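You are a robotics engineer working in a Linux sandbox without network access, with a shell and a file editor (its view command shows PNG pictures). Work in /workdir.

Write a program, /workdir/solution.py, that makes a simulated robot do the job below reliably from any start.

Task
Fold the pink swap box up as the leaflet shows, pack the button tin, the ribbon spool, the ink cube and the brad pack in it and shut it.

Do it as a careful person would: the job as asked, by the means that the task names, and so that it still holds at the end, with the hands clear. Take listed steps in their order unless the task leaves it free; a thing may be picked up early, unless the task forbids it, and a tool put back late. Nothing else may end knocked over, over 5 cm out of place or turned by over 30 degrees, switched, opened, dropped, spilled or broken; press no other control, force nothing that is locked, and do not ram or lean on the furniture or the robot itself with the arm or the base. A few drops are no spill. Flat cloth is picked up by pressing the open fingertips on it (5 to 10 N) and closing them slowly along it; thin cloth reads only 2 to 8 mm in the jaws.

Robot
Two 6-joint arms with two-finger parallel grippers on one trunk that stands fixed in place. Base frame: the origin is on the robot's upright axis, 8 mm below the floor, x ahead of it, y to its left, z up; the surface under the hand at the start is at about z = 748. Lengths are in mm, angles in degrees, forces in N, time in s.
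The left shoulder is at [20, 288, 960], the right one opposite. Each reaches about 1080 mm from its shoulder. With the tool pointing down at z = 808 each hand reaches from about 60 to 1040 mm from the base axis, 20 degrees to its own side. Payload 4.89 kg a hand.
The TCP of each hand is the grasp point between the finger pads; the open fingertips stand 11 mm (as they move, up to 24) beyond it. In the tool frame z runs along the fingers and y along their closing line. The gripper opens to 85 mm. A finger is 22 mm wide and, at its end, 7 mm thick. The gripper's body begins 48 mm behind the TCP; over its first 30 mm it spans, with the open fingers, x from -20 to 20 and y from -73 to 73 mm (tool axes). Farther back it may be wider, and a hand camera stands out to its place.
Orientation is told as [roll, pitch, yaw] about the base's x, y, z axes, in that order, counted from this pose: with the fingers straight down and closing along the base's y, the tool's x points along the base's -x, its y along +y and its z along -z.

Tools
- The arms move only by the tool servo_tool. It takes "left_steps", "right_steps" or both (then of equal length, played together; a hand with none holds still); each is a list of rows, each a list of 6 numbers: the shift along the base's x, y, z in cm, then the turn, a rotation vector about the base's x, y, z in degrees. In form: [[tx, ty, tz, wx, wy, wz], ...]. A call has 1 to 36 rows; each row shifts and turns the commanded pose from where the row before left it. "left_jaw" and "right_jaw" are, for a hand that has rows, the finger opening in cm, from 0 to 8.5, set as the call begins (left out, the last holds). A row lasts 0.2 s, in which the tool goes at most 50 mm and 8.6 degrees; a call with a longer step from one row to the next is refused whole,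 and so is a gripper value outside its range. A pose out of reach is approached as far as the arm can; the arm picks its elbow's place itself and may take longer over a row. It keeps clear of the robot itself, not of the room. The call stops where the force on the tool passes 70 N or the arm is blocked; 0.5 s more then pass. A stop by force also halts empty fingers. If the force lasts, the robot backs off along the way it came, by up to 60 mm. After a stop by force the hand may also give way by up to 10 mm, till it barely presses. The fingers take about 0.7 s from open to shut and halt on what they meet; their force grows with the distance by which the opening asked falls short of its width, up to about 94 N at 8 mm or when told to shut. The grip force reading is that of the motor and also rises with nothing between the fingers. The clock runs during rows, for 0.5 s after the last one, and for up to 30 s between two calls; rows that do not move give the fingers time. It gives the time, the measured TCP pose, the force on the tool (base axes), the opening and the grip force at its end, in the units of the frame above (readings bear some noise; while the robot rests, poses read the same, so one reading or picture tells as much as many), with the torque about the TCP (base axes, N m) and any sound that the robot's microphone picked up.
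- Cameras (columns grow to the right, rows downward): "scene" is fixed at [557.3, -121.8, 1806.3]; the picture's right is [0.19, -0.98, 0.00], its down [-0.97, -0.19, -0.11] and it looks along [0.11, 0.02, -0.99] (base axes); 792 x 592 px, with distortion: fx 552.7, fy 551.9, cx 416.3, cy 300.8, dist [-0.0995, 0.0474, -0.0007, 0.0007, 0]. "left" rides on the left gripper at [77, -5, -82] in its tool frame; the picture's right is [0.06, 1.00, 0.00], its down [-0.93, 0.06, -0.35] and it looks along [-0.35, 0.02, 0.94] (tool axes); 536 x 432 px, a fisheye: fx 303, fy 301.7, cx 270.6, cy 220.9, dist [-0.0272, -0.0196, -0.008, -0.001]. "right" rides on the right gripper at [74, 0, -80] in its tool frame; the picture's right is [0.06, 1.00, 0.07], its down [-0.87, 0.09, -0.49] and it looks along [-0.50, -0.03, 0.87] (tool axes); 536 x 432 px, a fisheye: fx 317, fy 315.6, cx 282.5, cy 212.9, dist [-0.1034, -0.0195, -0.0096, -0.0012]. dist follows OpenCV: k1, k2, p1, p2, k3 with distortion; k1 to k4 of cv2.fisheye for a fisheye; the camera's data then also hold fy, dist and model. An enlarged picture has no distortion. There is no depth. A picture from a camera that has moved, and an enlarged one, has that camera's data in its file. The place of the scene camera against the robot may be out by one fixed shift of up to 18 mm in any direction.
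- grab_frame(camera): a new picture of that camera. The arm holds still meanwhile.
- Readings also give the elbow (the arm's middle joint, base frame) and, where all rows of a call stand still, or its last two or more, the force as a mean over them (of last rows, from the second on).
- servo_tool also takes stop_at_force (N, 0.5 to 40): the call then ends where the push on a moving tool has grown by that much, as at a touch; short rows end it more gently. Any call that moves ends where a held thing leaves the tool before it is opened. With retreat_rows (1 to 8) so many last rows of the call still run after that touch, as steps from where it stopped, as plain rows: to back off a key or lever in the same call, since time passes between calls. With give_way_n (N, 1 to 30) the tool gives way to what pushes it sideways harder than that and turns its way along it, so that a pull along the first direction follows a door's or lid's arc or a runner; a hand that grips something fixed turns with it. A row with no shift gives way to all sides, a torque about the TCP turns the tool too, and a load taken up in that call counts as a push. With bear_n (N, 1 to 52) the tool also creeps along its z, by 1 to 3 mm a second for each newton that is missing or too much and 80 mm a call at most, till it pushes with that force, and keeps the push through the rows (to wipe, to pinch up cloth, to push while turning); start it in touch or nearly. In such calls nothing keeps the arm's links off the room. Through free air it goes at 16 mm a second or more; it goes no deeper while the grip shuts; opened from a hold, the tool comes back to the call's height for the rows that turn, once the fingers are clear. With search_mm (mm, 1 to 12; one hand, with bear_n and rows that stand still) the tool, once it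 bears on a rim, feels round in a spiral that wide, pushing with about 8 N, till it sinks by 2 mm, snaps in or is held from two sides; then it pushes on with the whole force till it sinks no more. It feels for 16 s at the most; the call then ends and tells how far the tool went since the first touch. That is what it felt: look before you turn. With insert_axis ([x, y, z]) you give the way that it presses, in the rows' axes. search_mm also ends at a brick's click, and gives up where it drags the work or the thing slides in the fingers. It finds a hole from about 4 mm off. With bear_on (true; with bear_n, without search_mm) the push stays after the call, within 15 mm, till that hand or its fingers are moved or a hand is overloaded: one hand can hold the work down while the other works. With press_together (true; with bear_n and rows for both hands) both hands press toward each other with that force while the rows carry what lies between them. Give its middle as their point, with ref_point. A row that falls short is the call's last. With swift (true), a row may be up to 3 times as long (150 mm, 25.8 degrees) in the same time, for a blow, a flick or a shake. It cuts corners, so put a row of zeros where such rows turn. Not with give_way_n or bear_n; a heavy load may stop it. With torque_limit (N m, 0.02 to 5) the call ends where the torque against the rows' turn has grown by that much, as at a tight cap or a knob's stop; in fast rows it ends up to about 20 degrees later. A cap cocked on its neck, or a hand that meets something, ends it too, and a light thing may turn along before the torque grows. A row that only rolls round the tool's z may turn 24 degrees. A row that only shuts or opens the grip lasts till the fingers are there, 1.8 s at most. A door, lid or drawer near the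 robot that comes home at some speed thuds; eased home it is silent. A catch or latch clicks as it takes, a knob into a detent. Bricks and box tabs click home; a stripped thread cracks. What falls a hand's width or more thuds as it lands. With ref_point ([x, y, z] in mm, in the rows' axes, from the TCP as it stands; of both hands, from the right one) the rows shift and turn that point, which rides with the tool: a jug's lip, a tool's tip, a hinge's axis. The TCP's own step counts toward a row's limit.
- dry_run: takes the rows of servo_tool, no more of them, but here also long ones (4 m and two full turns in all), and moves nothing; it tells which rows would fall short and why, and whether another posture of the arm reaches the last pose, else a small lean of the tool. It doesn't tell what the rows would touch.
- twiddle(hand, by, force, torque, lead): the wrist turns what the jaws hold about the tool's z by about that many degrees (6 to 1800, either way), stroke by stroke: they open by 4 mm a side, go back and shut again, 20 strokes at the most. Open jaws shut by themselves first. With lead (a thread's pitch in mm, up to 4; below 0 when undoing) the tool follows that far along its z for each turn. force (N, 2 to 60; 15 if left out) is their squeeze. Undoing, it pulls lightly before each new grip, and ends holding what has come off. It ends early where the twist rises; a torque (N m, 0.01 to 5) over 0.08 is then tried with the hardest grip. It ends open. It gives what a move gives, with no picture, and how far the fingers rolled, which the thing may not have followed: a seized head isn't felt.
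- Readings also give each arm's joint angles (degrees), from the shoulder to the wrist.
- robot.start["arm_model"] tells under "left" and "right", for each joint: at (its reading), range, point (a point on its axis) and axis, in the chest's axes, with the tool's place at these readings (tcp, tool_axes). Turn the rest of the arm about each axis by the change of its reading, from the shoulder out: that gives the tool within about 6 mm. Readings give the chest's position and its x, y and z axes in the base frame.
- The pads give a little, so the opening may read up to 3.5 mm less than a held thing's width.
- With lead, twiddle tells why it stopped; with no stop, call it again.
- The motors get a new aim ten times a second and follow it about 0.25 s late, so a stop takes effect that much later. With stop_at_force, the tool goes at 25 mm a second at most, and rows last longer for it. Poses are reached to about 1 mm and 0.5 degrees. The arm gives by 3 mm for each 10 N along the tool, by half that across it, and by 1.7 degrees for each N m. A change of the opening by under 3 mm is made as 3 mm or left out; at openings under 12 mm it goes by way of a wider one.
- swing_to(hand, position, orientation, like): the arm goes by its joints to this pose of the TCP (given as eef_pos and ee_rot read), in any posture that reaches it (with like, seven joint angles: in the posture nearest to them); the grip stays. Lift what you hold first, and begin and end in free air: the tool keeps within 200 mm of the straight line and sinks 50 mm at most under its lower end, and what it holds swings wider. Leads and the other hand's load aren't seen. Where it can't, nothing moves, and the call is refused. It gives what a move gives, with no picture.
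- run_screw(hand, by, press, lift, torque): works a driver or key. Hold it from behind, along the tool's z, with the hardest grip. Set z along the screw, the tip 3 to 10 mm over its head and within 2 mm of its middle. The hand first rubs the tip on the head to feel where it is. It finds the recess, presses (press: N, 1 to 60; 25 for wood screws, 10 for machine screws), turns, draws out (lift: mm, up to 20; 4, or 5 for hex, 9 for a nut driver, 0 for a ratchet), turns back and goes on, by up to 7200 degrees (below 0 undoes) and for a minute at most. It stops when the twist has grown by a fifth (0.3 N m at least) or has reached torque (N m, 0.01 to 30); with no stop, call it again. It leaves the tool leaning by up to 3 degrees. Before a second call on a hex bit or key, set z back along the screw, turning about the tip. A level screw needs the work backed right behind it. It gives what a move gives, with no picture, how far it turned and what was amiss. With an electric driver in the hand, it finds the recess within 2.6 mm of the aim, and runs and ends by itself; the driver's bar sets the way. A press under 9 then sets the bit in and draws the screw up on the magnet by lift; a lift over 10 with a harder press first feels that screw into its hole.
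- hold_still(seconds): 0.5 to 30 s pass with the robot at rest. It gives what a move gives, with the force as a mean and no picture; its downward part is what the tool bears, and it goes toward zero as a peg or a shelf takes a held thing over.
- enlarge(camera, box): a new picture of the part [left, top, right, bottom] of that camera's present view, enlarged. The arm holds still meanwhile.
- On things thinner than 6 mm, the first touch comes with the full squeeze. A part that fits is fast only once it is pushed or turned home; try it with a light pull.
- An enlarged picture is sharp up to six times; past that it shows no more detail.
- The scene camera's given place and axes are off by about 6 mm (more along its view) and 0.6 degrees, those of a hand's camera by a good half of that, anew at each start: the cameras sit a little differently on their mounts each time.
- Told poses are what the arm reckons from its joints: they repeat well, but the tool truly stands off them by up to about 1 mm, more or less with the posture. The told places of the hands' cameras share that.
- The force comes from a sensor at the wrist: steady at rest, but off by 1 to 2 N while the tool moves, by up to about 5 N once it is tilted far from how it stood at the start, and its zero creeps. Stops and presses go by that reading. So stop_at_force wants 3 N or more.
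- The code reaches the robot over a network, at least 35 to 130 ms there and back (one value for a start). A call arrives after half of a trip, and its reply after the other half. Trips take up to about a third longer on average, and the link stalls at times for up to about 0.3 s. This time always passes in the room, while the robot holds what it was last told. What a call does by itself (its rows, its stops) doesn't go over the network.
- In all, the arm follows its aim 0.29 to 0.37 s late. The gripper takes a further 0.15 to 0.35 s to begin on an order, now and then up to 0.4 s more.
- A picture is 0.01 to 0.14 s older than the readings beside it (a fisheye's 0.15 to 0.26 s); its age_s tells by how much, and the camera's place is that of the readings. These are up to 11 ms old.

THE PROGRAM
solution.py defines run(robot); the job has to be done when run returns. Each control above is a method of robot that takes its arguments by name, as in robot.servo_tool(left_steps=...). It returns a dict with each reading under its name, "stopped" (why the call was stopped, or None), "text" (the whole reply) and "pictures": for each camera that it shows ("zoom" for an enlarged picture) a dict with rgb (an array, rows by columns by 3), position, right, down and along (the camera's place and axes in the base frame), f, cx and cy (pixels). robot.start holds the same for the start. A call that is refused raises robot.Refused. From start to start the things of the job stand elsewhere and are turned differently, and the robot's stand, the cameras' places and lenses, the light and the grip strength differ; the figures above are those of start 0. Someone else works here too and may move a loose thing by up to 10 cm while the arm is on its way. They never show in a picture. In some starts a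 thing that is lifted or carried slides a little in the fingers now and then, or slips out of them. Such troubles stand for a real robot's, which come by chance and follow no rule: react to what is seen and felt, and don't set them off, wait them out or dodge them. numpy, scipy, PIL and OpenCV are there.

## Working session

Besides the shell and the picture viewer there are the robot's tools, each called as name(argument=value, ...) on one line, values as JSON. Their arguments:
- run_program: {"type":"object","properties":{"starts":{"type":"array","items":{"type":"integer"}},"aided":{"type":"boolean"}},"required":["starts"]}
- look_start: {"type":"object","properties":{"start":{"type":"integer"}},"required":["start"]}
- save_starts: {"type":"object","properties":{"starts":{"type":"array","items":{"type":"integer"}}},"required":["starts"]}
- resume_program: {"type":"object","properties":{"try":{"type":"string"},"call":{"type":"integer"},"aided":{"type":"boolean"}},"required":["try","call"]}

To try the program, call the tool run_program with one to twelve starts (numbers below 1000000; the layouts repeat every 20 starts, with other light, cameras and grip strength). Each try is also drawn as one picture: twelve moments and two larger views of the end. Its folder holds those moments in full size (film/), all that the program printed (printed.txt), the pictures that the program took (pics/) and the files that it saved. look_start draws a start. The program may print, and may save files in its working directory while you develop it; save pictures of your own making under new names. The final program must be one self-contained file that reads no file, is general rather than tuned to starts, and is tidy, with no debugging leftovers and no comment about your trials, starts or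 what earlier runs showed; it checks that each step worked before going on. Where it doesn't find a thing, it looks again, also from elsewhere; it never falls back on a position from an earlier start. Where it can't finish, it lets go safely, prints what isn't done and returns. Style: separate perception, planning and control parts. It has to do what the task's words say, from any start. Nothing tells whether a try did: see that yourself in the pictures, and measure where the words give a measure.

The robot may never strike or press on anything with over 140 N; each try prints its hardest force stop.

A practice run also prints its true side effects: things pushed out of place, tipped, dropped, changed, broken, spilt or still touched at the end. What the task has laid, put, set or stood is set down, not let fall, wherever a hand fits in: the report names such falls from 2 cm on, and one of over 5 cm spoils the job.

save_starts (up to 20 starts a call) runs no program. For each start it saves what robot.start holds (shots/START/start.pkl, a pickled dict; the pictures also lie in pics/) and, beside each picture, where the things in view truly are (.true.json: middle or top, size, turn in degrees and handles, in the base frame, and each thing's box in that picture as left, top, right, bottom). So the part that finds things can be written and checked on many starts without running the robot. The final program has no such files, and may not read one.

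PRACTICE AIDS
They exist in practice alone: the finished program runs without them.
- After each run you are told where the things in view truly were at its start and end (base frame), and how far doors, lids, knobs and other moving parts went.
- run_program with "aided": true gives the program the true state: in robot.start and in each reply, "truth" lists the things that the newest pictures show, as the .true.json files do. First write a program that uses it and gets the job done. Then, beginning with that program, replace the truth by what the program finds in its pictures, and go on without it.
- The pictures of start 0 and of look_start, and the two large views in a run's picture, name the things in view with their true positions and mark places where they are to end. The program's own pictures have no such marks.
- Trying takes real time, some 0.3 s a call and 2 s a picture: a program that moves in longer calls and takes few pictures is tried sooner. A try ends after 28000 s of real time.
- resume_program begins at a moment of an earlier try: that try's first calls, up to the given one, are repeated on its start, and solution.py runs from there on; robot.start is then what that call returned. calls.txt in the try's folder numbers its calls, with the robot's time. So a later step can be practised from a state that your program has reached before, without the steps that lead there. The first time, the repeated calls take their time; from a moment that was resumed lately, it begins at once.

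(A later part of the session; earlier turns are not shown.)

```bash
cd /workdir && sed -n 331,560p src/60_job.py && cat src/50_rig.py
```

```text
    def raise_back(self, tries):
        """An ear that stands out over the wall would hold it down, so it is folded in again first."""
        for ear in EARS[1::2]:
            if self.box.folds[ear] < 85:
                self.fold_ear(ear, tries)
        self.unsure = [{"back wall": range(0, 64, 2), "lid": range(-4, 50, 2)}]
        self.make_room("flap", back_routes(self.box))
        self.work(back_routes, {"back wall": 85, "lid": 15})
        self.check(LID_AT_REST)
        return self.box.reach("flap")[1] > 60

    def spin(self, hand, panel):
        pose = self.rig.aims[hand]
        score, move, yaw = self.planner.spin(panel, self.box, hand, pose)
        if score < 2 * CRAMPED:
            raise Blocked(f"the arms have no room to fold the {panel}")
        self.rig.follow(hand, {"spin": spin_leg(self.box, pose, yaw, move)})
        self.bench.box = self.box.moved(*move[:2], yaw)

    def shape_lid(self, tries):
        """One hand holds the lid upright and turns the box so that the other can get at each wing."""
        self.unsure = [LID_SCAN] + [{name: ANY_FOLD} for name in (*WINGS, "flap")]
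        if self.box.folds["flap"] < 40:
            self.expect({wing: 0.0 for wing in WINGS if self.box.folds[wing] < 80})
            hand = self.take_lid()
            try:
                self.look_past(hand)
                for wing in WINGS:
                    self.fold_wing(hand, wing)
            except Blocked:
                self.rig.withdraw(self.bench.table, [OTHER[hand]])
                for poses, gap in lid_release(self.box, self.rig.aims[hand]):
                    self.rig.strive(hand, poses, gap)
                raise
            self.fold_flap(hand)
        folds = self.check({**LID_AT_REST, "flap": 66.0})
        return min(folds[name] for name in (*WINGS, "flap")) >= 40

    def take_lid(self):
        """Pinch the upright lid, and pull the back wall square with it so that its crease is set.

        The wall is then let back to where its springs balance, with its foot just off the table.
        """
        stage = self.take_places(self.planner.lid_stage)
        hand, held, eased = stage.worker, lid_raised(self.box, 90), balanced(self.box)
        self.pin(stage)
        self.rig.follow(hand, stage.route)
        if self.rig.gap(hand) < 1.0:
            raise Blocked("the fingers missed the lid")
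        top = self.rig.tow(hand, wall_arc(held, self.rig.aims[hand], 90), 5.0)
        self.rig.wait(4.0)
        back = wall_arc(lid_upright(held, 90), above(top, 3), eased.folds["back wall"])
        self.rig.move({hand: back}, stride=8.0)
        self.release(stage)
        self.bench.box = eased
        return hand

    def look_past(self, hand, *scans):
        """Look with the free hand; the lid stands upright in the other, which tells how the back wall leans.

        From one side it can only be told roughly how far a wing is folded.
        """
        about = {name: round(self.box.folds[name]) for name in UPRIGHT}
        nearby = {name: range(fold - 21, fold + 22, 3) for name, fold in about.items()}
        self.bench.look(nearby, *scans, hands=[OTHER[hand]], back=330)
        out = carry(inverse(self.box.hinge("back wall")), self.rig.pose(hand)[:3, 3])[0]
        wall = np.degrees(np.arccos(np.clip(out / PANELS["back wall"].length, 0, 0.95)))
        self.bench.box = lid_upright(self.box, wall)
        self.expect({wing: 90.0 * (self.box.folds[wing] > 72) for wing in WINGS})

    def fold_wing(self, hand, wing):
        """The robot itself may hide the wing, so it counts as folded only if its spring was felt too."""
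        for _ in range(3):
            if self.box.folds[wing]:
                break
            self.spin(hand, wing)
            stage = self.planner.wing_stage(wing, self.box, hand, self.rig.aims[hand])
            if self.sweep_wing(OTHER[hand], wing, stage.route) > WING_SPRING / 2:
                self.expect({wing: 91.0})
                self.look_past(hand, {wing: ANY_FOLD})
            else:
                self.look_past(hand)
        if not self.box.folds[wing]:
            raise Blocked(f"the {wing} does not stay folded")

    def sweep_wing(self, hand, wing, route):
        """Run a wing's route; gives the force with which the bent wing pushed back.

        A far twist of the lid tips the box, so the pinch is then loosened for a moment to let it stand flat.
        """
        self.rig.travel({hand: route["near"].poses[0]}, {hand: 0.0})
        try:
            self.rig.follow(hand, route, "near")
            twist = self.bend_wing(hand, wing, route)
            self.rig.wait(5.0)
            loaded = self.rig.force(hand)
            self.rig.follow(hand, route, "leave")
        except Blocked:
            self.rig.retrace(hand, route["near"].poses + route["break"].poses + route["bend"].poses)
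            raise
        spring = np.linalg.norm(loaded - self.rig.force(hand))
        if twist > 15:
            self.rig.jaws(OTHER[hand], 12.0, 3)
            self.rig.jaws(OTHER[hand], 0.0, 3)
        return spring

    def bend_wing(self, hand, wing, route):
        """Go along as the lid twists away, as told by how far it pries the pinch open; gives that twist."""
        pinch, shut, twist = self.rig.aims[OTHER[hand]], self.rig.gap(OTHER[hand]), 0.0
        for pose in route["break"].poses:
            self.rig.move({hand: [twisted(pose, pinch, wing, twist)]}, stop_at_force=12.0)
            twist = min(atan2(self.rig.gap(OTHER[hand]) - shut, 2 * HALF_WIDTH), 24.0)
        rest = [twisted(pose, pinch, wing, twist * max(0.8 - k / 4, 0))
                for k, pose in enumerate(route["bend"].poses)]
        self.rig.move({hand: rest}, stop_at_force=16.0)
        return twist

    def fold_flap(self, hand):
        self.spin(hand, "flap")
        self.look_past(hand)
        stage = self.planner.flap_stage(self.box, hand, self.rig.aims[hand])
        self.rig.travel({OTHER[hand]: hover(stage.hold)}, {OTHER[hand]: 0.0})
        self.pin(stage)
        self.rig.follow(hand, stage.route)
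        self.release(stage)

    def pack(self, name, tries):
        self.unsure = []
        self.planner.admit_to_board()
        if tries:
            self.bench.survey(name)
            if self.bench.packed(name):
                return True
        hand, route = self.hover_over(name)
        start, take = route["take"].poses
        self.rig.move({hand: [route["near"].poses[-1], start, start]}, {hand: route["take"].gap})
        if self.rig.lower(hand, take, 6.0):
            raise Blocked(f"the fingers met something on their way down to the {name}")
        self.rig.grip(hand, SUPPLIES[name].width)
        try:
            self.rig.move({hand: route["carry"].poses})
            self.bench.glance(HANDS)
        except Blocked:
            self.rig.retrace(hand, route["carry"].poses)
            self.rig.set_down(hand, take)
            raise
        self.rig.set_down(hand, *route["put"].poses)
        self.rig.follow(hand, route, "leave")
        self.bench.spot(name, self.bench.eyes.grab(hand), slot(self.box, name)[:3, 3], 40)
        return self.bench.packed(name)

    def peer(self, hand, pose, item):
        self.rig.move({hand: [pose] * 2})
        return self.bench.spot(item.name, self.bench.eyes.grab(hand), item.place, 140)

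    def hover_over(self, name):
        """Bring a hand over a supply and look again, till it is seen to lie still."""
        for _ in range(4):
            item = self.bench.items[name]
            others = [other for other in self.bench.items.values() if other is not item]
            score, hand, route, _ = self.planner.fetch(self.box, item, others)
            if score < -25:
                raise Blocked(f"no hand can get at the {name}")
            self.bench.go({hand: route["near"].poses[0],
                           OTHER[hand]: self.planner.park(OTHER[hand], self.bench.table, ASIDE)})
            high, low = route["near"].poses
            seen = self.peer(hand, low, item) or self.peer(hand, high, item)
            if seen is None:
                raise Blocked(f"the {name} is no longer where it was")
            period = 90 if SUPPLIES[name].width == SUPPLIES[name].length else 180
            twist = (seen.yaw - item.yaw + period / 2) % period - period / 2
            if np.linalg.norm(seen.place - item.place) < 10 and abs(twist) < 12:
                correction = shift(*seen.place) @ turn(Z, twist) @ shift(*-item.place)
                route["carry"].poses[0] = correction @ route["carry"].poses[0]
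                return hand, {**route, **corrected({"take": route["take"]}, correction)}
        raise Blocked(f"the {name} does not lie still")

    def shut(self, tries):
        self.unsure = [LID_SCAN]
        self.bench.settled.update((*WINGS, "flap"))
        self.bench.look()
        self.tuck_lid_in()
        self.rig.wait(3.0)
        self.expect({"back wall": 88.0, "lid": 94.0})
        views = self.bench.look(LID_SCAN)
        folds = self.box.folds
        if folds["back wall"] > 75 and folds["lid"] > 65:
            folds["back wall"] = 88.0
            folds["lid"] = lid_fold(self.box, views)
        return self.box.swing > SHUT

    def tuck_lid_in(self):
        """One hand brings the lid over; the other first backs the box, then leads the flap in."""
        stage = self.take_places(self.planner.shut_stage)
        lid, tuck = stage.route, tuck_route(self.box, stage.hold)
        worker, helper = stage.worker, OTHER[stage.worker]
        self.rig.move({helper: [above(stage.hold, height) for height in (8, 2, -3.5)]})
        self.rig.follow(worker, lid, *itertools.takewhile(lambda name: name != "enter", lid))
        self.rig.follow(helper, tuck, "off")
        if self.box.swing < TUCKED:
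            self.rig.follow(helper, tuck, "bend")
            self.rig.play({worker: lid["enter"].poses, helper: tuck["enter"].poses}, stop_at_force=25.0)
            self.rig.follow(helper, tuck, "away")
        self.rig.follow(worker, lid, "down")
        self.rig.follow(helper, tuck, "press")
        self.rig.follow(worker, lid, "leave")
        self.rig.follow(helper, tuck, "leave")


def run(robot):
    job = Job(robot)
    steps_left = list(job.steps())
    try:
        while steps_left:
            job.attempt(steps_left[0][1])
            steps_left.pop(0)
        print("The box is folded, packed and shut.")
    except (Trouble, Blocked, robot.Refused) as trouble:
        job.rig.withdraw(job.bench.table)
        print(f"Stopped: {trouble}. Not done: " + "; ".join(name for name, _ in steps_left) + ".")
# ======================================================================================
# Control: the robot
# ======================================================================================

class Rig:
    """Moves the hands through poses and keeps the newest readings."""

    ROWS = 36
    GIVE = 0.4
    CLEAR = 280.0

    def __init__(self, robot):
        self.robot, self.now, self.heard = robot, robot.start, ""
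        self.arms = {hand: Arm(hand, robot.start) for hand in HANDS}
        self.aims = {hand: self.pose(hand) for hand in HANDS}

    def pose(self, hand):
        pose = shift(*self.now[hand + "_eef_pos"])
        pose[:3, :3] = Rotation.from_euler("xyz", self.now[hand + "_ee_rot"], degrees=True).as_matrix()
        return pose @ DOWN

    def force(self, hand):
        return np.array(self.now[hand + "_ft_force"], float)

    def gap(self, hand):
        return float(self.now[hand + "_opening"])

    def balls(self):
        parts = [self.arms[hand].balls(self.pose(hand), self.gap(hand)) for hand in HANDS]
        return np.vstack([centres for centres, _ in parts]), np.hstack([radii for _, radii in parts])

    def note(self, reply):
        self.now = reply
        self.heard += "".join(line for line in reply["text"].splitlines() if "heard" in line)

    def wait(self, seconds):
        self.note(self.robot.hold_still(seconds=seconds))

    def play(self, tracks, jaws=None, **options):
        """Run one row for each pose."""
        jaws = {hand + "_jaw": gap / 10 for hand, gap in (jaws or {}).items()}
        count = max(map(len, tracks.values()))
        tracks = {hand: track + track[-1:] * (count - len(track)) for hand, track in tracks.items()}
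        done = 0
        while done < count:
            part = {hand: [self.aims[hand]] + track[done:done + self.ROWS]
                    for hand, track in tracks.items()}
            rows = {hand + "_steps": [[*(move / 10).tolist(), *spin.tolist()]
                                      for move, spin in map(difference, poses, poses[1:])]
                    for hand, poses in part.items()}
            self.note(self.robot.servo_tool(**rows, **jaws, **options))
            stopped, short = self.now["stopped"], "out of reach" in self.now["text"]
            if stopped or short:
                return self.recover(stopped, {hand: track[done:] for hand, track in tracks.items()})
            self.aims.update({hand: poses[-1] for hand, poses in part.items()})
            done += self.ROWS

    def recover(self, stopped, tracks):
        """A call also ends when a panel slips off the fingers; then the rest of it is still run."""
        rest = {hand: [self.aims[hand]] for hand in HANDS}
        for hand in HANDS:
            load = self.force(hand) * (np.linalg.norm(self.force(hand)) > 8)
            self.aims[hand] = shift(*(-self.GIVE * load)) @ self.pose(hand)
        if "left the tool" not in self.now["text"]:
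            raise Blocked(stopped) if stopped else OutOfReach("a pose was out of reach")
        row = re.search(r"stopped in row (\d+)", self.now["text"])
        for hand, track in tracks.items():
            rest[hand] = track[min(int(row[1]) if row else self.ROWS, len(track)) - 1:]
        self.move(rest)

    def move(self, paths, jaws=None, stride=45.0, swing=8.0, **options):
        """Lead each hand through its poses, by at most stride mm and swing degrees a row."""
        tracks = {}
        for hand, path in paths.items():
            tracks[hand] = []
            for start, end in zip([self.aims[hand], *path], path):
                move, spin = difference(start, end)
                count = int(max(np.linalg.norm(move) / stride, np.linalg.norm(spin) / swing)) + 1
                for k in np.arange(1, count + 1) / count:
                    pose = turn(spin, k) @ start
                    pose[:3, 3] = start[:3, 3] + k * move
                    tracks[hand].append(pose)
        self.play(tracks, jaws, **options)

    def travel(self, goals, jaws=None, swift=True):
        """Go through free air, then take the measured poses as the commanded ones."""
        stride, swing = (70.0, 16.0) if swift else (40.0, 7.0)
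        tracks = {}
        for hand, goal in goals.items():
            way = [self.aims[hand]] + self.arms[hand].glide(self.aims[hand], goal, 12)
            longest = np.linalg.norm(list(map(difference, way, way[1:])), axis=-1).max(axis=0)
            count = int(12 * (longest / (stride, swing)).max()) + 1
            tracks[hand] = self.arms[hand].glide(self.aims[hand], goal, count) + [goal]
        if len(tracks) == 2:
            _, lag = stagger(self.arms, {hand: [self.aims[hand]] + tracks[hand] for hand in HANDS})
            for hand, delay in zip(HANDS, (-lag, lag)):
                tracks[hand] = [self.aims[hand]] * delay + tracks[hand]
        self.play(tracks, jaws, **({"swift": True} if swift else {}))
        for hand in goals:
            self.aims[hand] = self.pose(hand)

    def jaws(self, hand, gap, rows=2):
        self.play({hand: [self.aims[hand]] * rows}, {hand: gap})

    def feel(self, hand, way, unloaded, push):
        """Inch along a way till the hand pushes about as hard as wanted; gives the shift made."""
        start = self.aims[hand]
        for _ in range(2):
            missing = push - (unloaded - self.force(hand)) @ way
            if abs(missing) > 1.5:
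                self.move({hand: [shift(*(way * np.clip(0.6 * missing, -2, 2))) @ self.aims[hand]] * 2})
        if (unloaded - self.force(hand)) @ way < 1.0:
            self.move({hand: [start]})
        return (self.aims[hand] - start)[:3, 3]

    def follow(self, hand, route, *names):
        """Run the named legs of a route, or all of them."""
        offset = np.zeros(3)
        for leg in (route[name] for name in names or route):
            start, unloaded = self.aims[hand], self.force(hand)
            poses = [shift(*offset) @ pose for pose in leg.poses]
            guard = {"stop_at_force": leg.limit} if leg.limit else {}
            self.move({hand: poses}, {hand: leg.gap}, leg.stride, leg.swing, **guard)
            if leg.push:
                offset += self.feel(hand, unit((poses[-1] - start)[:3, 3]), unloaded, leg.push)
            if leg.dwell:
                self.wait(leg.dwell)

    def loaded(self, pose, force):
        """The aim that pushes straight down at a pose; the arm gives twice as much along the tool."""
        along = pose[:3, 2]
        return shift(*(-self.GIVE * force * unit(Z + along[2] * along))) @ pose

    def press(self, hand, pose, force):
        """Come down on something and bear on it by the arm's own springiness."""
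        unloaded, load = self.force(hand), force
        rising = [self.loaded(pose, push) for push in (5, force / 2, force, force)]
        self.move({hand: [above(pose, 8), above(pose, 3), *rising]}, {hand: 0.0})
        for _ in range(2):
            missing = force - (self.force(hand) - unloaded)[2]
            if missing > 0.2 * force:
                load += 1.2 * min(missing, force / 2)
                self.move({hand: [self.loaded(pose, load)] * 2})
        if not 0.4 * force < (self.force(hand) - unloaded)[2] < force + 25:
            raise Blocked("the holding hand did not meet the card where it was seen")

    def brace(self, hand, force):
        """Shift the load of a hand that bears on something, till it feels this force."""
        for _ in range(2):
            missing = force - self.force(hand)
            if np.linalg.norm(missing) > 3.0:
                self.move({hand: [shift(*(-self.GIVE * missing)) @ self.aims[hand]] * 2})

    def tow(self, hand, way, force):
        """Follow a way as much higher or lower as keeps up an upward pull; gives its true end."""
        unloaded, lift = self.force(hand), self.GIVE * force
        for pose in way + way[-1:]:
            self.move({hand: [above(pose, lift)] * 2}, stride=8.0)
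            lift += self.GIVE * np.clip(force - (unloaded - self.force(hand))[2], -10, force)
        return above(way[-1], lift - self.GIVE * force)

    def relax(self, hand, force):
        """Bear on only lightly."""
        spring = (self.pose(hand) - self.aims[hand])[:3, 3]
        self.move({hand: [self.loaded(shift(*spring) @ self.aims[hand], force)]})

    def lower(self, hand, pose, force):
        """Go slowly toward a pose; tells whether a touch ended the move."""
        try:
            self.play({hand: [pose]}, stop_at_force=force)
        except Blocked:
            return True
        return False

    def holding(self, hand, force=8.0):
        return self.now[hand + "_grasp_force"] > force

    def bite(self, hand, gap):
        """The jaws make no small changes, so they come to a gap from a wider one."""
        self.jaws(hand, self.gap(hand) + 4, 1)
        self.jaws(hand, gap, 3)

    def grip(self, hand, width):
        """Feel for the thing's true width, then squeeze no harder than is needed; a pack would crush."""
        for gap in np.arange(1.08 * width, 0.85 * width, -0.6):
            self.bite(hand, gap)
            if self.holding(hand, 0.8):
                break
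        else:
            raise Blocked("the fingers closed on nothing")
        for gap in self.gap(hand) - np.arange(2.7, 10.0, 1.4):
            self.bite(hand, gap)
            if self.holding(hand, 11.0):
                break
        if not self.holding(hand):
            raise Blocked("the fingers get no hold")

    def retrace(self, hand, way):
        """Go back along the part of a way that the hand has come."""
        reached = np.linalg.norm((np.array(way) - self.aims[hand])[:, :3, 3], axis=1).argmin()
        self.move({hand: way[reached::-1]})

    def set_down(self, hand, pose):
        """Lower what the hand holds till it stands, let go and draw the fingers off it."""
        if not self.holding(hand):
            raise Blocked("the thing slipped out of the fingers")
        self.move({hand: [above(pose, 14)]}, stride=20.0)
        self.lower(hand, above(pose, -5), 4.0)
        self.jaws(hand, self.gap(hand) + 8, 3)
        self.move({hand: [behind(pose, 20), behind(pose, 65)]})

    def strive(self, hand, poses, gap):
        """Go through some poses as nearly as the arm reaches; a row that falls short ends its call."""
        for pose in poses:
            for _ in range(5):
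                with contextlib.suppress(OutOfReach):
                    self.move({hand: [pose]}, {hand: gap}, stride=25.0)
                    break

    def withdraw(self, table, hands=HANDS):
        """Let go of any card, back off and rise; a hand that pins the box down goes last."""
        for hand in sorted(hands, key=lambda hand: self.force(hand)[2]):
            height = self.aims[hand][2, 3] - table
            if height < self.CLEAR:
                gap = OPEN if height > 120 else min(self.gap(hand) + 14, OPEN)
                clear = behind(self.aims[hand], 90)
                with contextlib.suppress(Blocked):
                    self.jaws(hand, gap, 3)
                    self.strive(hand, [clear, above(clear, max(table + self.CLEAR - clear[2, 3], 0))], gap)
```

```bash
cd /workdir && cat dev/v.py dev/ed.py mk.sh rs.sh p.sh q.sh; cat dev/wrap.py
```

```text
exec(open('/workdir/dev/off.py').read())
def draw(v,b,col=(0,255,0),im=None,names=PANELS):
    im=v.picture['rgb'].copy() if im is None else im
    for n in names:
        P=carry(b.sheet(n),np.pad(along_outline(PANELS[n].outline,10),((0,0),(0,1))))
        cv2.polylines(im,[np.clip(v.project(P),-3000,3000).astype(np.int32)],True,col,1)
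    return im
def getl(f):
    d=load('/workdir/runs/'+f+'_look.pkl');b=Box(*d['place']).folded(d['folds'])
    t=true_box(list(d['truth'].values()),None,b) if d['truth'] else None
    return d,b,t
def fit(im,w=480,h=390):
    s=min(w/im.shape[1],h/im.shape[0]);im=cv2.resize(im,None,fx=s,fy=s,interpolation=cv2.INTER_AREA);o=np.zeros((h,w,3),'uint8');o[:min(h,im.shape[0]),:min(w,im.shape[1])]=im[:h,:w];return o
def edit(f,*pairs):
    import glob
    f,=glob.glob('/workdir/src/'+f+'*') if '/' not in f else [f]
    s=open(f).read()
    for p in pairs:
        if len(p)==2:
            assert s.count(p[0])==1,(s.count(p[0]),p[0]);s=s.replace(*p)
        else:
            assert s.count(p[0])==1,(s.count(p[0]),p[0]);i=s.index(p[0]);j=s.index(p[1],i) if p[1] else len(s);s=s[:i]+p[2]+s[j:]
    open(f,'w').write(s)
#!/bin/bash
# mk.sh            -> clean solution ; mk.sh dev [FIX] [UNTIL] -> with logging
cd /workdir; cat src/*.py > solution.py
if [ "$1" = dev ]; then cat dev/aid.py dev/wrap.py >> solution.py; echo "FIX=${2:-0};UNTIL='$3'" >> solution.py; fi
python3 -m py_compile solution.py
#!/bin/bash
# rs.sh statefile FIX < main
cd /workdir; ./mk.sh dev ${2:-0}; echo "SAVED='$(base64 -w0 runs/$1.pkl)'" >> solution.py; cat dev/res.py - >> solution.py; python3 -m py_compile solution.py
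#!/bin/bash
d=$(ls -d /workdir/runs/*_start$1 | sort -V | tail -1); echo $d; grep -v '^ *$' $d/log.txt | sed 's/  */ /g;s/\[ /[/g' | cut -c1-${W:-400}
#!/bin/bash
# condensed logs: only steps with retries / stops, plus key numbers
for s in "$@"; do d=$(ls -d /workdir/runs/*_start$s | sort -V | tail -1); python3 - $d <<'P'
import sys,re
d=sys.argv[1];t=re.sub(r' +',' ',open(d+'/log.txt').read()).replace('[ ','[');S=t.split('\n#')[1:]
print('==',d.split('/')[-1],open(d+'/printed.txt').read().strip()[:90])
head=lambda s:s.split(' t=')[0].strip()
for i,s in enumerate(S):
    nxt=head(S[i+1]) if i+1<len(S) else ''
    retry=re.fullmatch(r'(raise_side \d|(?!raise_side)[a-z_ ]+) \d',nxt)
    odd=retry or 'BLOCKED' in s or 'None' in s or re.search(r'STOP@\d+ (?!.*left the tool)',s) or re.search(r'moved \[[^\]]*\d\d\.',s)
    if odd: print('#'+re.sub(r'\s*\n\s*',' ¶ ',s)[:900])
A=[float(x) for x in re.findall(r'\n L\d+[^\n]*? (0\.\d\d|1\.00) ',t)];G=[float(x) for x in re.findall(r' gl \S+ (\d\.\d\d)',t)]
print('  looks min',min(A,default=0),'glance min',min(G,default=0),'| squeezes',t.count(':squeeze'),'rocks',t.count('clasp+rock'),'| wings',re.findall(r'dwell \S+ \S+[^\n]*?([lr]w=1\d\d)',t),'| end',re.findall(r'\n L\d+([^\n]*)',t)[-1])
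P
done

LOG=open('log.txt','w',buffering=1);_run=run;STATE={'truth':{},'n':0}
def log(*a,**k): print(*a,file=LOG,**k)
def dump(kind,views,**k):
    STATE['n']+=1
    vs=[dict(camera=v.camera,picture=dict(v.picture,rgb=cv2.imencode('.png',v.picture['rgb'])[1]),balls=v.balls,pink=STATE['job'].bench.eyes.colours[v.camera].copy()) for v in views]
    pickle.dump(dict(views=vs,mounts={c:m.copy() for c,m in views[0].mounts.items()},truth=dict(STATE['truth']),**k),open('%03d_%s.pkl'%(STATE['n'],kind),'wb'))
class Spy:
    def __init__(s,r): s.r=r;s.start=r.start;s.Refused=r.Refused;s.calls=0
    def __getattr__(s,n):
        def f(**a):
            r=getattr(s.r,n)(**a);s.calls+=1
            if n in('servo_tool','hold_still'): STATE['truth']={}
            STATE['truth'].update({t['name']:t for t in r.get('truth',[])})
            if r.get('stopped') and not 'stop_at_force' in a or 'out of reach' in r['text']: log('\n  STOP@%d'%s.calls,r['stopped'],[l for l in r['text'].splitlines() if 'reach' in l])
            return r
        return f
def fshow(b,t=None):
    old=STATE.get('folds',{});STATE['folds']=dict(b.folds);err={n:v-t.seen[n] for n,v in b.folds.items() if t and n in t.seen and abs(v-t.seen[n])>3.5}
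    return ' '.join('%s=%.0f'%(SHORT[n],v)+('(%+.0f)'%err[n] if n in err else '') for n,v in b.folds.items() if abs(v-old.get(n,0))>1.5 or n in err)
def tbox(b): return true_box(list(STATE['truth'].values()),None,b) if STATE['truth'] else None
_track=track_box
def track_box(box,views,scans=(),settled=()):
    dump('look',views,place=box.place,folds=box.folds,scans=scans,settled=settled);f=_track(box,views,scans,settled);t=tbox(box)
    log('\n  L%d'%STATE['n'],f and ('moved %s'%(f.place-box.place).round()[[0,1,3]] if abs(f.place-box.place).max()>4 else '')+(' err %s'%wrap(f.place-t.place) if t and abs(wrap(f.place-t.place)).max()>2 else ''),f and '%.2f'%agreement(f,views),f and fshow(f,t))
    if FIX and t and (not f or max([abs(f.folds[n]-v) for n,v in t.seen.items() if n not in FRONT[1:]]+[0])>4):
        log('  FIX');f=(f or t).folded(t.seen)
    return f
_find=find_item
def find_item(view,name,centre,half):
    dump('item',[view],name=name,centre=centre,half=half);i=_find(view,name,centre,half);t=STATE['truth'].get(name)
    log(' I%d'%STATE['n'],name[:3],i and (np.r_[(i.place-t['centre'])[:2],(i.yaw-t['yaw']+45)%90-45][:3-SUPPLIES[name].round] if t else i.place[:2]),end='');return i
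def spy(cls,name,after):
    f=getattr(cls,name)
    def g(s,*a,**k):
        try: r=f(s,*a,**k)
        except Blocked as e: after(s,'!',*a);raise
        try: after(s,r,*a)
        except Exception as e: log('LOGERR',e)
        return r
    setattr(cls,name,g)
spy(Rig,'feel',lambda s,r,h,way,un,p:log(' feel %.1fmm %.1fN'%(r@way if not isinstance(r,str) else 0,(un-s.force(h))@way),end=''))
spy(Rig,'tow',lambda s,r,h,w,f:log(' tow %.1fmm %.0fN grip %.0fN'%((s.aims[h]-w[-1])[2,3],s.force(h)[2],s.now[h+'_grasp_force']),end=''))
spy(Rig,'press',lambda s,r,h,p,d:log(' press %s %.0fN'%(h[0],s.force(h)[2]),end=''))
spy(Rig,'lower',lambda s,r,h,p,f:log(' lower',r,'%.1fmm'%(s.pose(h)-p)[2,3],end=''))
spy(Rig,'holding',lambda s,r,h,f=8:(r or f>1) and log(' g%.1f/%.0fN'%(s.gap(h),s.now[h+'_grasp_force']),end=''))
spy(Rig,'brace',lambda s,r,h,f:log(' brace',(s.force(h)-f).round().astype(int),end=''))
_agr=agreement
def agreement(*a): STATE['agr']=_agr(*a);return STATE['agr']
spy(Bench,'glance',lambda s,r,h:log(' gl',r if isinstance(r,str) else '%.1f'%np.linalg.norm((r@s.box.pose-s.box.pose)[:2,3]),'%.2f'%STATE['agr'],end=''))
spy(Planner,'roomier',lambda s,r,*a:len(a)>1 and r.any() and log(' room',r[:2],end=''))
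spy(Planner,'spin',lambda s,r,n,b,h,p:log(' spin',h[0],SHORT[n],'%.0f'%r[0],r[2],r[1][:2] if r[1].any() else '',end=''))
def _follow(s,r,h,route,*n):
    t=tbox(STATE['job'].box);log(' %s:%s'%(h[0],'+'.join(n)),(STATE['job'].box.pose[:3,:3].T@s.force(h)).round().astype(int),show(t,'fw wt iw' if 'rock' in route else 'bw l f lbe rbe').split(']')[1] if t and n and 'put' not in route else '',s.heard[STATE.get('h',0):].replace('heard',''),end='');STATE['h']=len(s.heard)
spy(Rig,'follow',_follow)
_f2=Rig.follow
def _split(s,h,route,*n):
    for part in ([n[:2],n[2:3],n[3:]] if 'swing' in n else [n]): _f2(s,h,route,*part)
Rig.follow=_split
def _wait(s,r,t):
    b=STATE['job'].box;t=tbox(b);log(' dwell',*['%.0fN'%np.linalg.norm(s.force(h)) for h in HANDS],*['%s=%.0f'%(SHORT[n],v) for n,v in (t.seen if t else {}).items() if abs(v-b.folds[n])>3],end='')
spy(Rig,'wait',_wait)
_attempt=Job.attempt
def attempt(s,step):
    STATE['job']=s
    def st(k):
        nm=getattr(step,'func',step).__name__;log('\n#',nm,*getattr(step,'args',()),k or '','t=%.0f c%d'%(s.rig.now['t'],s.rig.robot.calls),s.rig.heard[STATE.get('h',0):],end='');STATE['h']=len(s.rig.heard)
        if not k:
            e=s.bench.eyes;pickle.dump(dict(place=s.box.place,folds=s.box.folds,settled=s.bench.settled,sides=s.sides,leaflet=s.bench.leaflet,items=[tuple(i) for i in s.bench.items.values()],mounts=e.mounts,pinks=e.colours,first={c:dict(v.picture,rgb=v.picture['rgb'].shape) for c,v in e.first.items()},poses=e.first_poses,outlines=s.planner.outlines,ground=s.planner.ground,step=STATE.setdefault('step',0)),open('state_%d.pkl'%s.rig.robot.calls,'wb'));STATE['step']+=1
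        if nm==UNTIL: raise Trouble('enough')
        try: return step(k)
        except Blocked as e: log(' BLOCKED',e);raise
    return _attempt(s,st)
Job.attempt=attempt
def run(robot):
    t=time.time()
    try: _run(Spy(robot))
    except Exception:
        import traceback;print(traceback.format_exc()[-900:])
    log('\nreal',time.time()-t)

spy(Planner,'relief',lambda s,r,b,p,sc:log(' RELIEF %.0f'%sc,r[:2],end=''))
spy(Job,'take_places',lambda s,r,p:log(' stage',r if isinstance(r,str) else '%.0f'%r.score,end=''))
spy(Job,'sweep_wing',lambda s,r,h,w,ro:log(' SPRING',r if isinstance(r,str) else '%.1f'%r,end=''))
_bw=Job.bend_wing
def bend_wing(job,h,wing,route):
    mv=Rig.move;H=inverse(job.box.hinge(wing));o=OTHER[h];f0=job.rig.force(h)
    def move(s,*a,**k):
        try: mv(s,*a,**k)
        finally:
            if STATE.get('fine'): s.robot.grab_frame(camera=h);s.robot.grab_frame(camera='scene')
            t=tbox(job.box);tw=STATE['truth'].get('pink swap box '+wing.replace('wing','lid wing'))
            if STATE.get('fine'): log('\n tip',carry(H@s.pose(h),(0,0,fingertip(0)))[[0,2]].round(),'piv',tw and carry(H,tw['pivot']).round(),'F',(H[:3,:3]@(s.force(h)-f0)).round(1),'T%.2f g%.1f/%.0f'%(s.now[o+'_ft_torque'][2],s.gap(o),s.now[o+'_grasp_force']),t and show(t,'lw rw bw'),end='')
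            else: log(' g%.1f/%.0fN'%(s.gap(o),np.linalg.norm(s.force(h)-f0)),end='')
    Rig.move=move
    try: _bw(job,h,wing,route)
    finally: Rig.move=mv
Job.bend_wing=bend_wing
```

```bash
cd /workdir && cat dev/off.py dev/aid.py dev/res.py dev/t_look2.py dev/x_lock.py; W=500 ./p.sh 407 | head -40
```

```text
import sys,glob,os;sys.path.insert(0,'/workdir/dev')
for f in sorted(glob.glob('/workdir/src/*.py'))+['/workdir/dev/aid.py']: exec(compile(open(f).read(),f,'exec'))
import tr
class Fake:
    def __init__(s,st): s.start=st
def start_views(n):
    st=tr.start(n);rig=Rig(Fake(st));m={c:np.zeros(6) for c in st['pictures']}
    return [View(c,p,rig.balls(),m) for c,p in st['pictures'].items()],true_box(list(tr.truth(n).values())),rig
def tile(ims,cols,name='/workdir/dev/m.png'):
    ims=[np.clip(i,0,255).astype('uint8') for i in ims];ims=[np.dstack([i]*3) if i.ndim==2 else i for i in ims];ims+=[0*ims[0]]*(-len(ims)%cols)
    cv2.imwrite(name,np.vstack([np.hstack(ims[i:i+cols]) for i in range(0,len(ims),cols)])[...,::-1])
def load(f):
    d=pickle.load(open(f,'rb'));vs=[]
    for v in d['views']:
        w=View(v['camera'],dict(v['picture'],rgb=cv2.imdecode(v['picture']['rgb'],1)),v['balls'],d['mounts']);w.tell_pink(*(v['pink'] if v['pink'].ndim==2 else (v['pink'],v['pink']-PINKWARD/12)));vs.append(w)
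    d['views']=vs;return d
def state(f,n):
    S=pickle.load(open('/workdir/runs/'+f+'.pkl','rb'));job=Job(Fake(tr.start(n)));b=job.bench
    b.box=Box(*S['place']).folded(S['folds']);b.leaflet=S['leaflet'];b.items={i[0]:Item(*i) for i in S['items']};b.board=S['outlines'][-1][0]
    job.planner.furnish(b.box,b.leaflet,b.board,S['ground']);return job

def wrap(d): return (d+180)%360-180
import time,pickle
np.set_printoptions(precision=1,suppress=True,linewidth=200)
TN={'lid flap':'flap','left lid wing':'left wing','right lid wing':'right wing'}
SHORT={n:''.join(w[0] for w in n.split()) for n in PANELS}
PIV={'back wall':(0,81.5),'front wall':(0,-81.5),'left side':(-91.5,0),'right side':(91.5,0)}
def true_box(tr,z0=None,prev=None):
    A=[];B=[];folds={};y0=None
    for x in tr:
        n=x['name'][14:]
        if x['name']=='pink swap box':A.append((0,0));B.append(x['centre'][:2]);zz=x['foot_top_z'][0];y0=x['yaw'];tl=x['tilt']
        elif n in PIV:A.append(PIV[n]);B.append(x['pivot'][:2])
        if 'moves' in x: folds[TN.get(n,n)]=x['now']
    if y0 is None:
        b=prev.folded(folds);b.seen=folds;b.tilt=-1;return b
    A=np.array(A,float)@[1,1j];B=np.array(B,float)@[1,1j]
    a=np.angle(np.sum((B-B.mean())*np.conj(A-A.mean()))+3300*np.exp(1j*np.radians(y0)));c=B.mean()-A.mean()*np.exp(1j*a)
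    b=Box(c.real,c.imag,zz if z0 is None else z0,np.degrees(a))
    if prev: b.folds.update(prev.folds)
    b.folds.update(folds);b.seen=folds;b.tilt=tl
    return b
def show(b,keys=None):
    return '%s t%g '%(b.place,getattr(b,'tilt',0))+' '.join('%s=%.0f'%(SHORT[n],v) for n,v in b.folds.items() if n in getattr(b,'seen',b.folds) and (keys is None or SHORT[n] in keys.split()))
def zoom(robot,P,half,name):
    c=robot.start.setdefault('pictures',{}).get('scene')
    if c is None: c=robot.start['pictures']['scene']=robot.grab_frame(camera='scene')['pictures']['scene']
    d=np.array(P)-c['position'];z=d@c['along'];u=c['f']*(d@c['right'])/z+c['cx'];v=c['f']*(d@c['down'])/z+c['cy'];k=half*c['f']/z
    r=robot.enlarge(camera='scene',box=[int(max(0,u-k*4/3)),int(max(0,v-k)),int(min(792,u+k*4/3)),int(min(592,v+k))])
    cv2.imwrite(name+'.jpg',r['pictures']['zoom']['rgb'][...,::-1]);return r
def snap(robot,cam,name):
    r=robot.grab_frame(camera=cam);cv2.imwrite(name+'.jpg',r['pictures'][cam]['rgb'][...,::-1]);return r
def patch_start(robot):
    rg=[[-170,170],[-95,112],[0,0],[2,164],[-66,273],[-170,170],[-175,175]]
    robot.start.setdefault('arm_model',{'left':{'point':[[60,420,0]],'range':rg},'right':{'point':[[60,-420,0]],'range':rg}})
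import base64
def resume(robot):
    S=pickle.loads(base64.b64decode(SAVED));patch_start(robot)
    robot.start['pictures']={c:dict(p,rgb=np.zeros(p['rgb'],'uint8')) for c,p in S['first'].items()}
    job=STATE['job']=Job(Spy(robot));b=job.bench;e=b.eyes;STATE['step']=S['step']
    e.mounts.update(S['mounts']);e.colours={c:p if p.ndim==2 else np.array([p,p-PINKWARD/12]) for c,p in S['pinks'].items()};e.first_poses=S['poses'];b.box=Box(*S['place']).folded(S['folds']);b.leaflet=S['leaflet'];b.items={i[0]:Item(*i) for i in S['items']}
    b.board=S['outlines'][-1][0];job.planner.furnish(b.box,b.leaflet,b.board,S['ground']);job.unsure=[];b.settled=S.get('settled',set(TRAY) if S['step']>10 else set());job.sides=S.get('sides',SIDES)
    job.todo=list(job.steps())[S['step']:];return job
def verbose(keys):
    def after(s,r,*a):
        b=STATE['job'].box;t=tbox(b);log('\n   c%d'%s.robot.calls,*['%s%s F%s g%.0f/%.0f'%(h[0],carry(inverse(b.pose)@s.pose(h),(0,0,fingertip(s.gap(h)))).round().astype(int),(b.pose[:3,:3].T@s.force(h)).round().astype(int),s.gap(h),s.now[h+'_grasp_force']) for h in a[0]],t and show(t,keys).split(']')[1],s.heard,end='')
    spy(Rig,'play',after)
def run(robot):
    try: main(resume(robot))
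    except Exception:
        import traceback;log(traceback.format_exc()[-700:])
def fine(name,pics=True):
    def after(s,r,*a):
        b=STATE['job'].box;tr=STATE['truth'].get('pink swap box '+name);t=tbox(b)
        log('\n   c%d'%s.robot.calls,*['%s%s aim%s rot%s F%s g%.1f'%(h[0],carry(inverse(b.pose)@s.pose(h),(0,0,fingertip(s.gap(h)))),b.pose[:3,:3].T@(s.aims[h]-s.pose(h))[:3,3],difference(s.aims[h],s.pose(h))[1],(b.pose[:3,:3].T@s.force(h)),s.gap(h)) for h in a[0]],tr and tr['now'],t and t.place,end='')
        if pics and max(s.pose(h)[2,3] for h in HANDS)<b.place[2]+40: [snap(s.robot,h,'%s%02d'%(h[0],s.robot.calls)) for h in HANDS]
    spy(Rig,'play',after)
exec(open('/workdir/dev/v.py').read())
from multiprocessing import Pool
def one(f):
    d,box,t=getl(f[5:-9]);views,scans,settled=d['views'],d['scans'],d['settled']
    if t is None or not scans: return None
    loose = family([name for ranges in scans for name in ranges])
    firm = [name for name in PANELS if name not in loose]
    bent = [name for name in firm if abs(box.folds.get(name, 0)) > 10 and name not in settled]
    found = BoxFit(box, views, bent, firm).run((10, 6, 3))
    if agreement(found, views, firm) < SURE: return None
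    sc=found
    for ranges in scans: sc = scan_folds(sc, views, ranges)
    free=bent + [name for name in loose if name not in settled];out=[]
    for s in (sc,found):
        x=BoxFit(s,views,free).run();e={n:x.folds[n]-v for n,v in t.seen.items() if n in loose and n not in settled}
        k=max(e,key=lambda n:abs(e[n]),default=None);out.append((agreement(x,views),agreement(x,views,loose),k and SHORT[k],e.get(k,0)))
    return f[5:-9],len(views),out
R=[r for r in Pool(2).map(one,sorted(glob.glob('runs/0[78]*/*_look.pkl')),4) if r];pickle.dump(R,open('/tmp/look2.pkl','wb'));print(len(R))
def both(keys):
    def after(s,r,*a):
        b=STATE['job'].box;t=tbox(b);log('\n   c%d'%s.robot.calls,*['%s%s F%s g%.0f/%.0f'%(h[0],carry(inverse(b.pose)@s.pose(h),(0,0,fingertip(s.gap(h)))).round().astype(int),(b.pose[:3,:3].T@s.force(h)).round().astype(int),s.gap(h),s.now[h+'_grasp_force']) for h in HANDS],t and show(t,keys).split(']')[1],t and 'tab %.2f %.1f'%t.reach('inner wall',51),t and carry(inverse(b.pose),t.place[:3])[:2],s.heard,end='')
    spy(Rig,'play',after)
def places(job,routes=None,depth=14):
    keep=np.vstack([job.box.folded(dict(zip(FRONT,(90,90,f)))).raised_points() for f in (0,45)]+[job.box.raised_points()])
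    return job.take_places(routes or front_lock_routes(job.box),base_holds(job.box,(-45,0,45,135,180,225)),keep,depth,tab_press)
/workdir/runs/111_start407
# get_ready t=0 c0 press r 14N I1 bra [1.4 0.1 0.7] I2 ink [1.4 0.2 -0.3] I3 rib [-0.6 1.1] I4 but [0.4 1.1]
 L5 0.95 
# raise_side 0 t=29 c23 gl 0.4 0.97 stage 37 press r 26N brace [-2 1 -2] feel 0.0mm 4.1N feel -0.2mm 11.9N dwell 16N 36N ls=160 lfe=-76 lbe=-76 l: [0 1 -1] 
 L6 0.95 ls=94 lfe=-44 lbe=-41
# raise_side 1 t=70 c45 gl 0.8 0.98 stage 35 press l 37N brace [-1 1 1] feel 0.0mm 2.1N feel 0.0mm 8.8N dwell 37N 11N rs=159 rbe=-72 rfe=-72 r: [0 0 -1] 
 L7 0.93 rs=93 rfe=-40 rbe=-38
# fold_ear left front ear t=110 c66 gl 0.2 0.96 stage 37 press r 26N dwell 1N 27N lfe=149 ls=84 l: [0 1 -1] 
 L8 0.93 ls=84 lfe=1(-86)
# fold_ear left front ear 1 t=144 c79 gl 0.5 0.90 stage 37 press r 33N dwell 1N 34N lfe=148 l: [0 1 -1] 
 L9 0.93 lfe=1(-87)
# fold_ear left front ear 2 t=177 c93 gl 0.1 0.90 stage 37 press r 28N dwell 1N 29N lfe=150 l: [0 1 -1] 
 L10 0.92 lfe=1(-88)
# fold_ear left front ear 3 t=209 c106 gl 0.3 0.90 stage 37 press r 28N dwell 1N 28N lfe=148 l: [0 1 -1] 
 L11 0.93 lfe=93(+4)
# fold_ear left back ear t=243 c119 gl 0.7 0.94 stage 39 press r 34N dwell 2N 36N lbe=150 lfe=89 l: [0 1 -1] 
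 L12 0.92 lfe=94(+4) lbe=88
# fold_ear right front ear t=278 c133 gl 0.9 0.96 stage 39 press l 34N dwell 34N 1N rfe=149 rs=83 lfe=89 r: [0 0 -2] 
 L13 0.90 rs=84 lfe=94(+4) rfe=89
# fold_ear right back ear t=312 c147 gl 0.5 0.95 stage 27 press l 27N dwell 28N 1N rbe=154 rs=87 lfe=89 r: [-1 0 0] 
 L14 0.92 rs=86 lfe=94(+4) rbe=90
# square_side left side t=346 c160 gl 0.3 0.98 stage 38 press r 28N dwell 15N 28N ls=92 lfe=89 l: [-1 0 0] 
 L15 0.91 ls=93 lfe=93(+4)
# square_side right side t=367 c173 gl 0.6 0.98 stage 37 press l 32N dwell 36N 15N rs=92 lfe=89 r: [0 0 0] 
 L16 0.90 rs=92 lfe=94(+4)
# raise_front t=389 c187 gl 1.4 0.89 stage 34 press l 35N brace [0 -1 -2] feel 0.0mm 3.0N feel -2.0mm 7.0N dwell 34N 4N iw=17 wt=69 fw=90 lfe=90 r: [0 0 -1] 
 L17 0.87 fw=48 wt=45(+8) iw=0(-6) lfe=92
# lock_front t=424 c206 gl 1.2 0.94 stage 21 press l 22N r:near+roll+turn [1 0 1] t0 fw=88 wt=97 iw=35 r:clasp+rock [2 6 4] t0 fw=90 wt=67 iw=113 r:squeeze [0 2 4] t0 fw=90 wt=67 iw=113 press l 29N r:ease [-1 0 -1] t0 fw=90 wt=89 iw=92 : click, click r:open+leave [-1 0 0] t0 fw=89 wt=89 iw=90 
 L18 0.90 fw=90 wt=98(+9) iw=91 lfe=83(-6) rfe=83(-7)
# raise_back t=464 c229 
real 657.7616469860077
```

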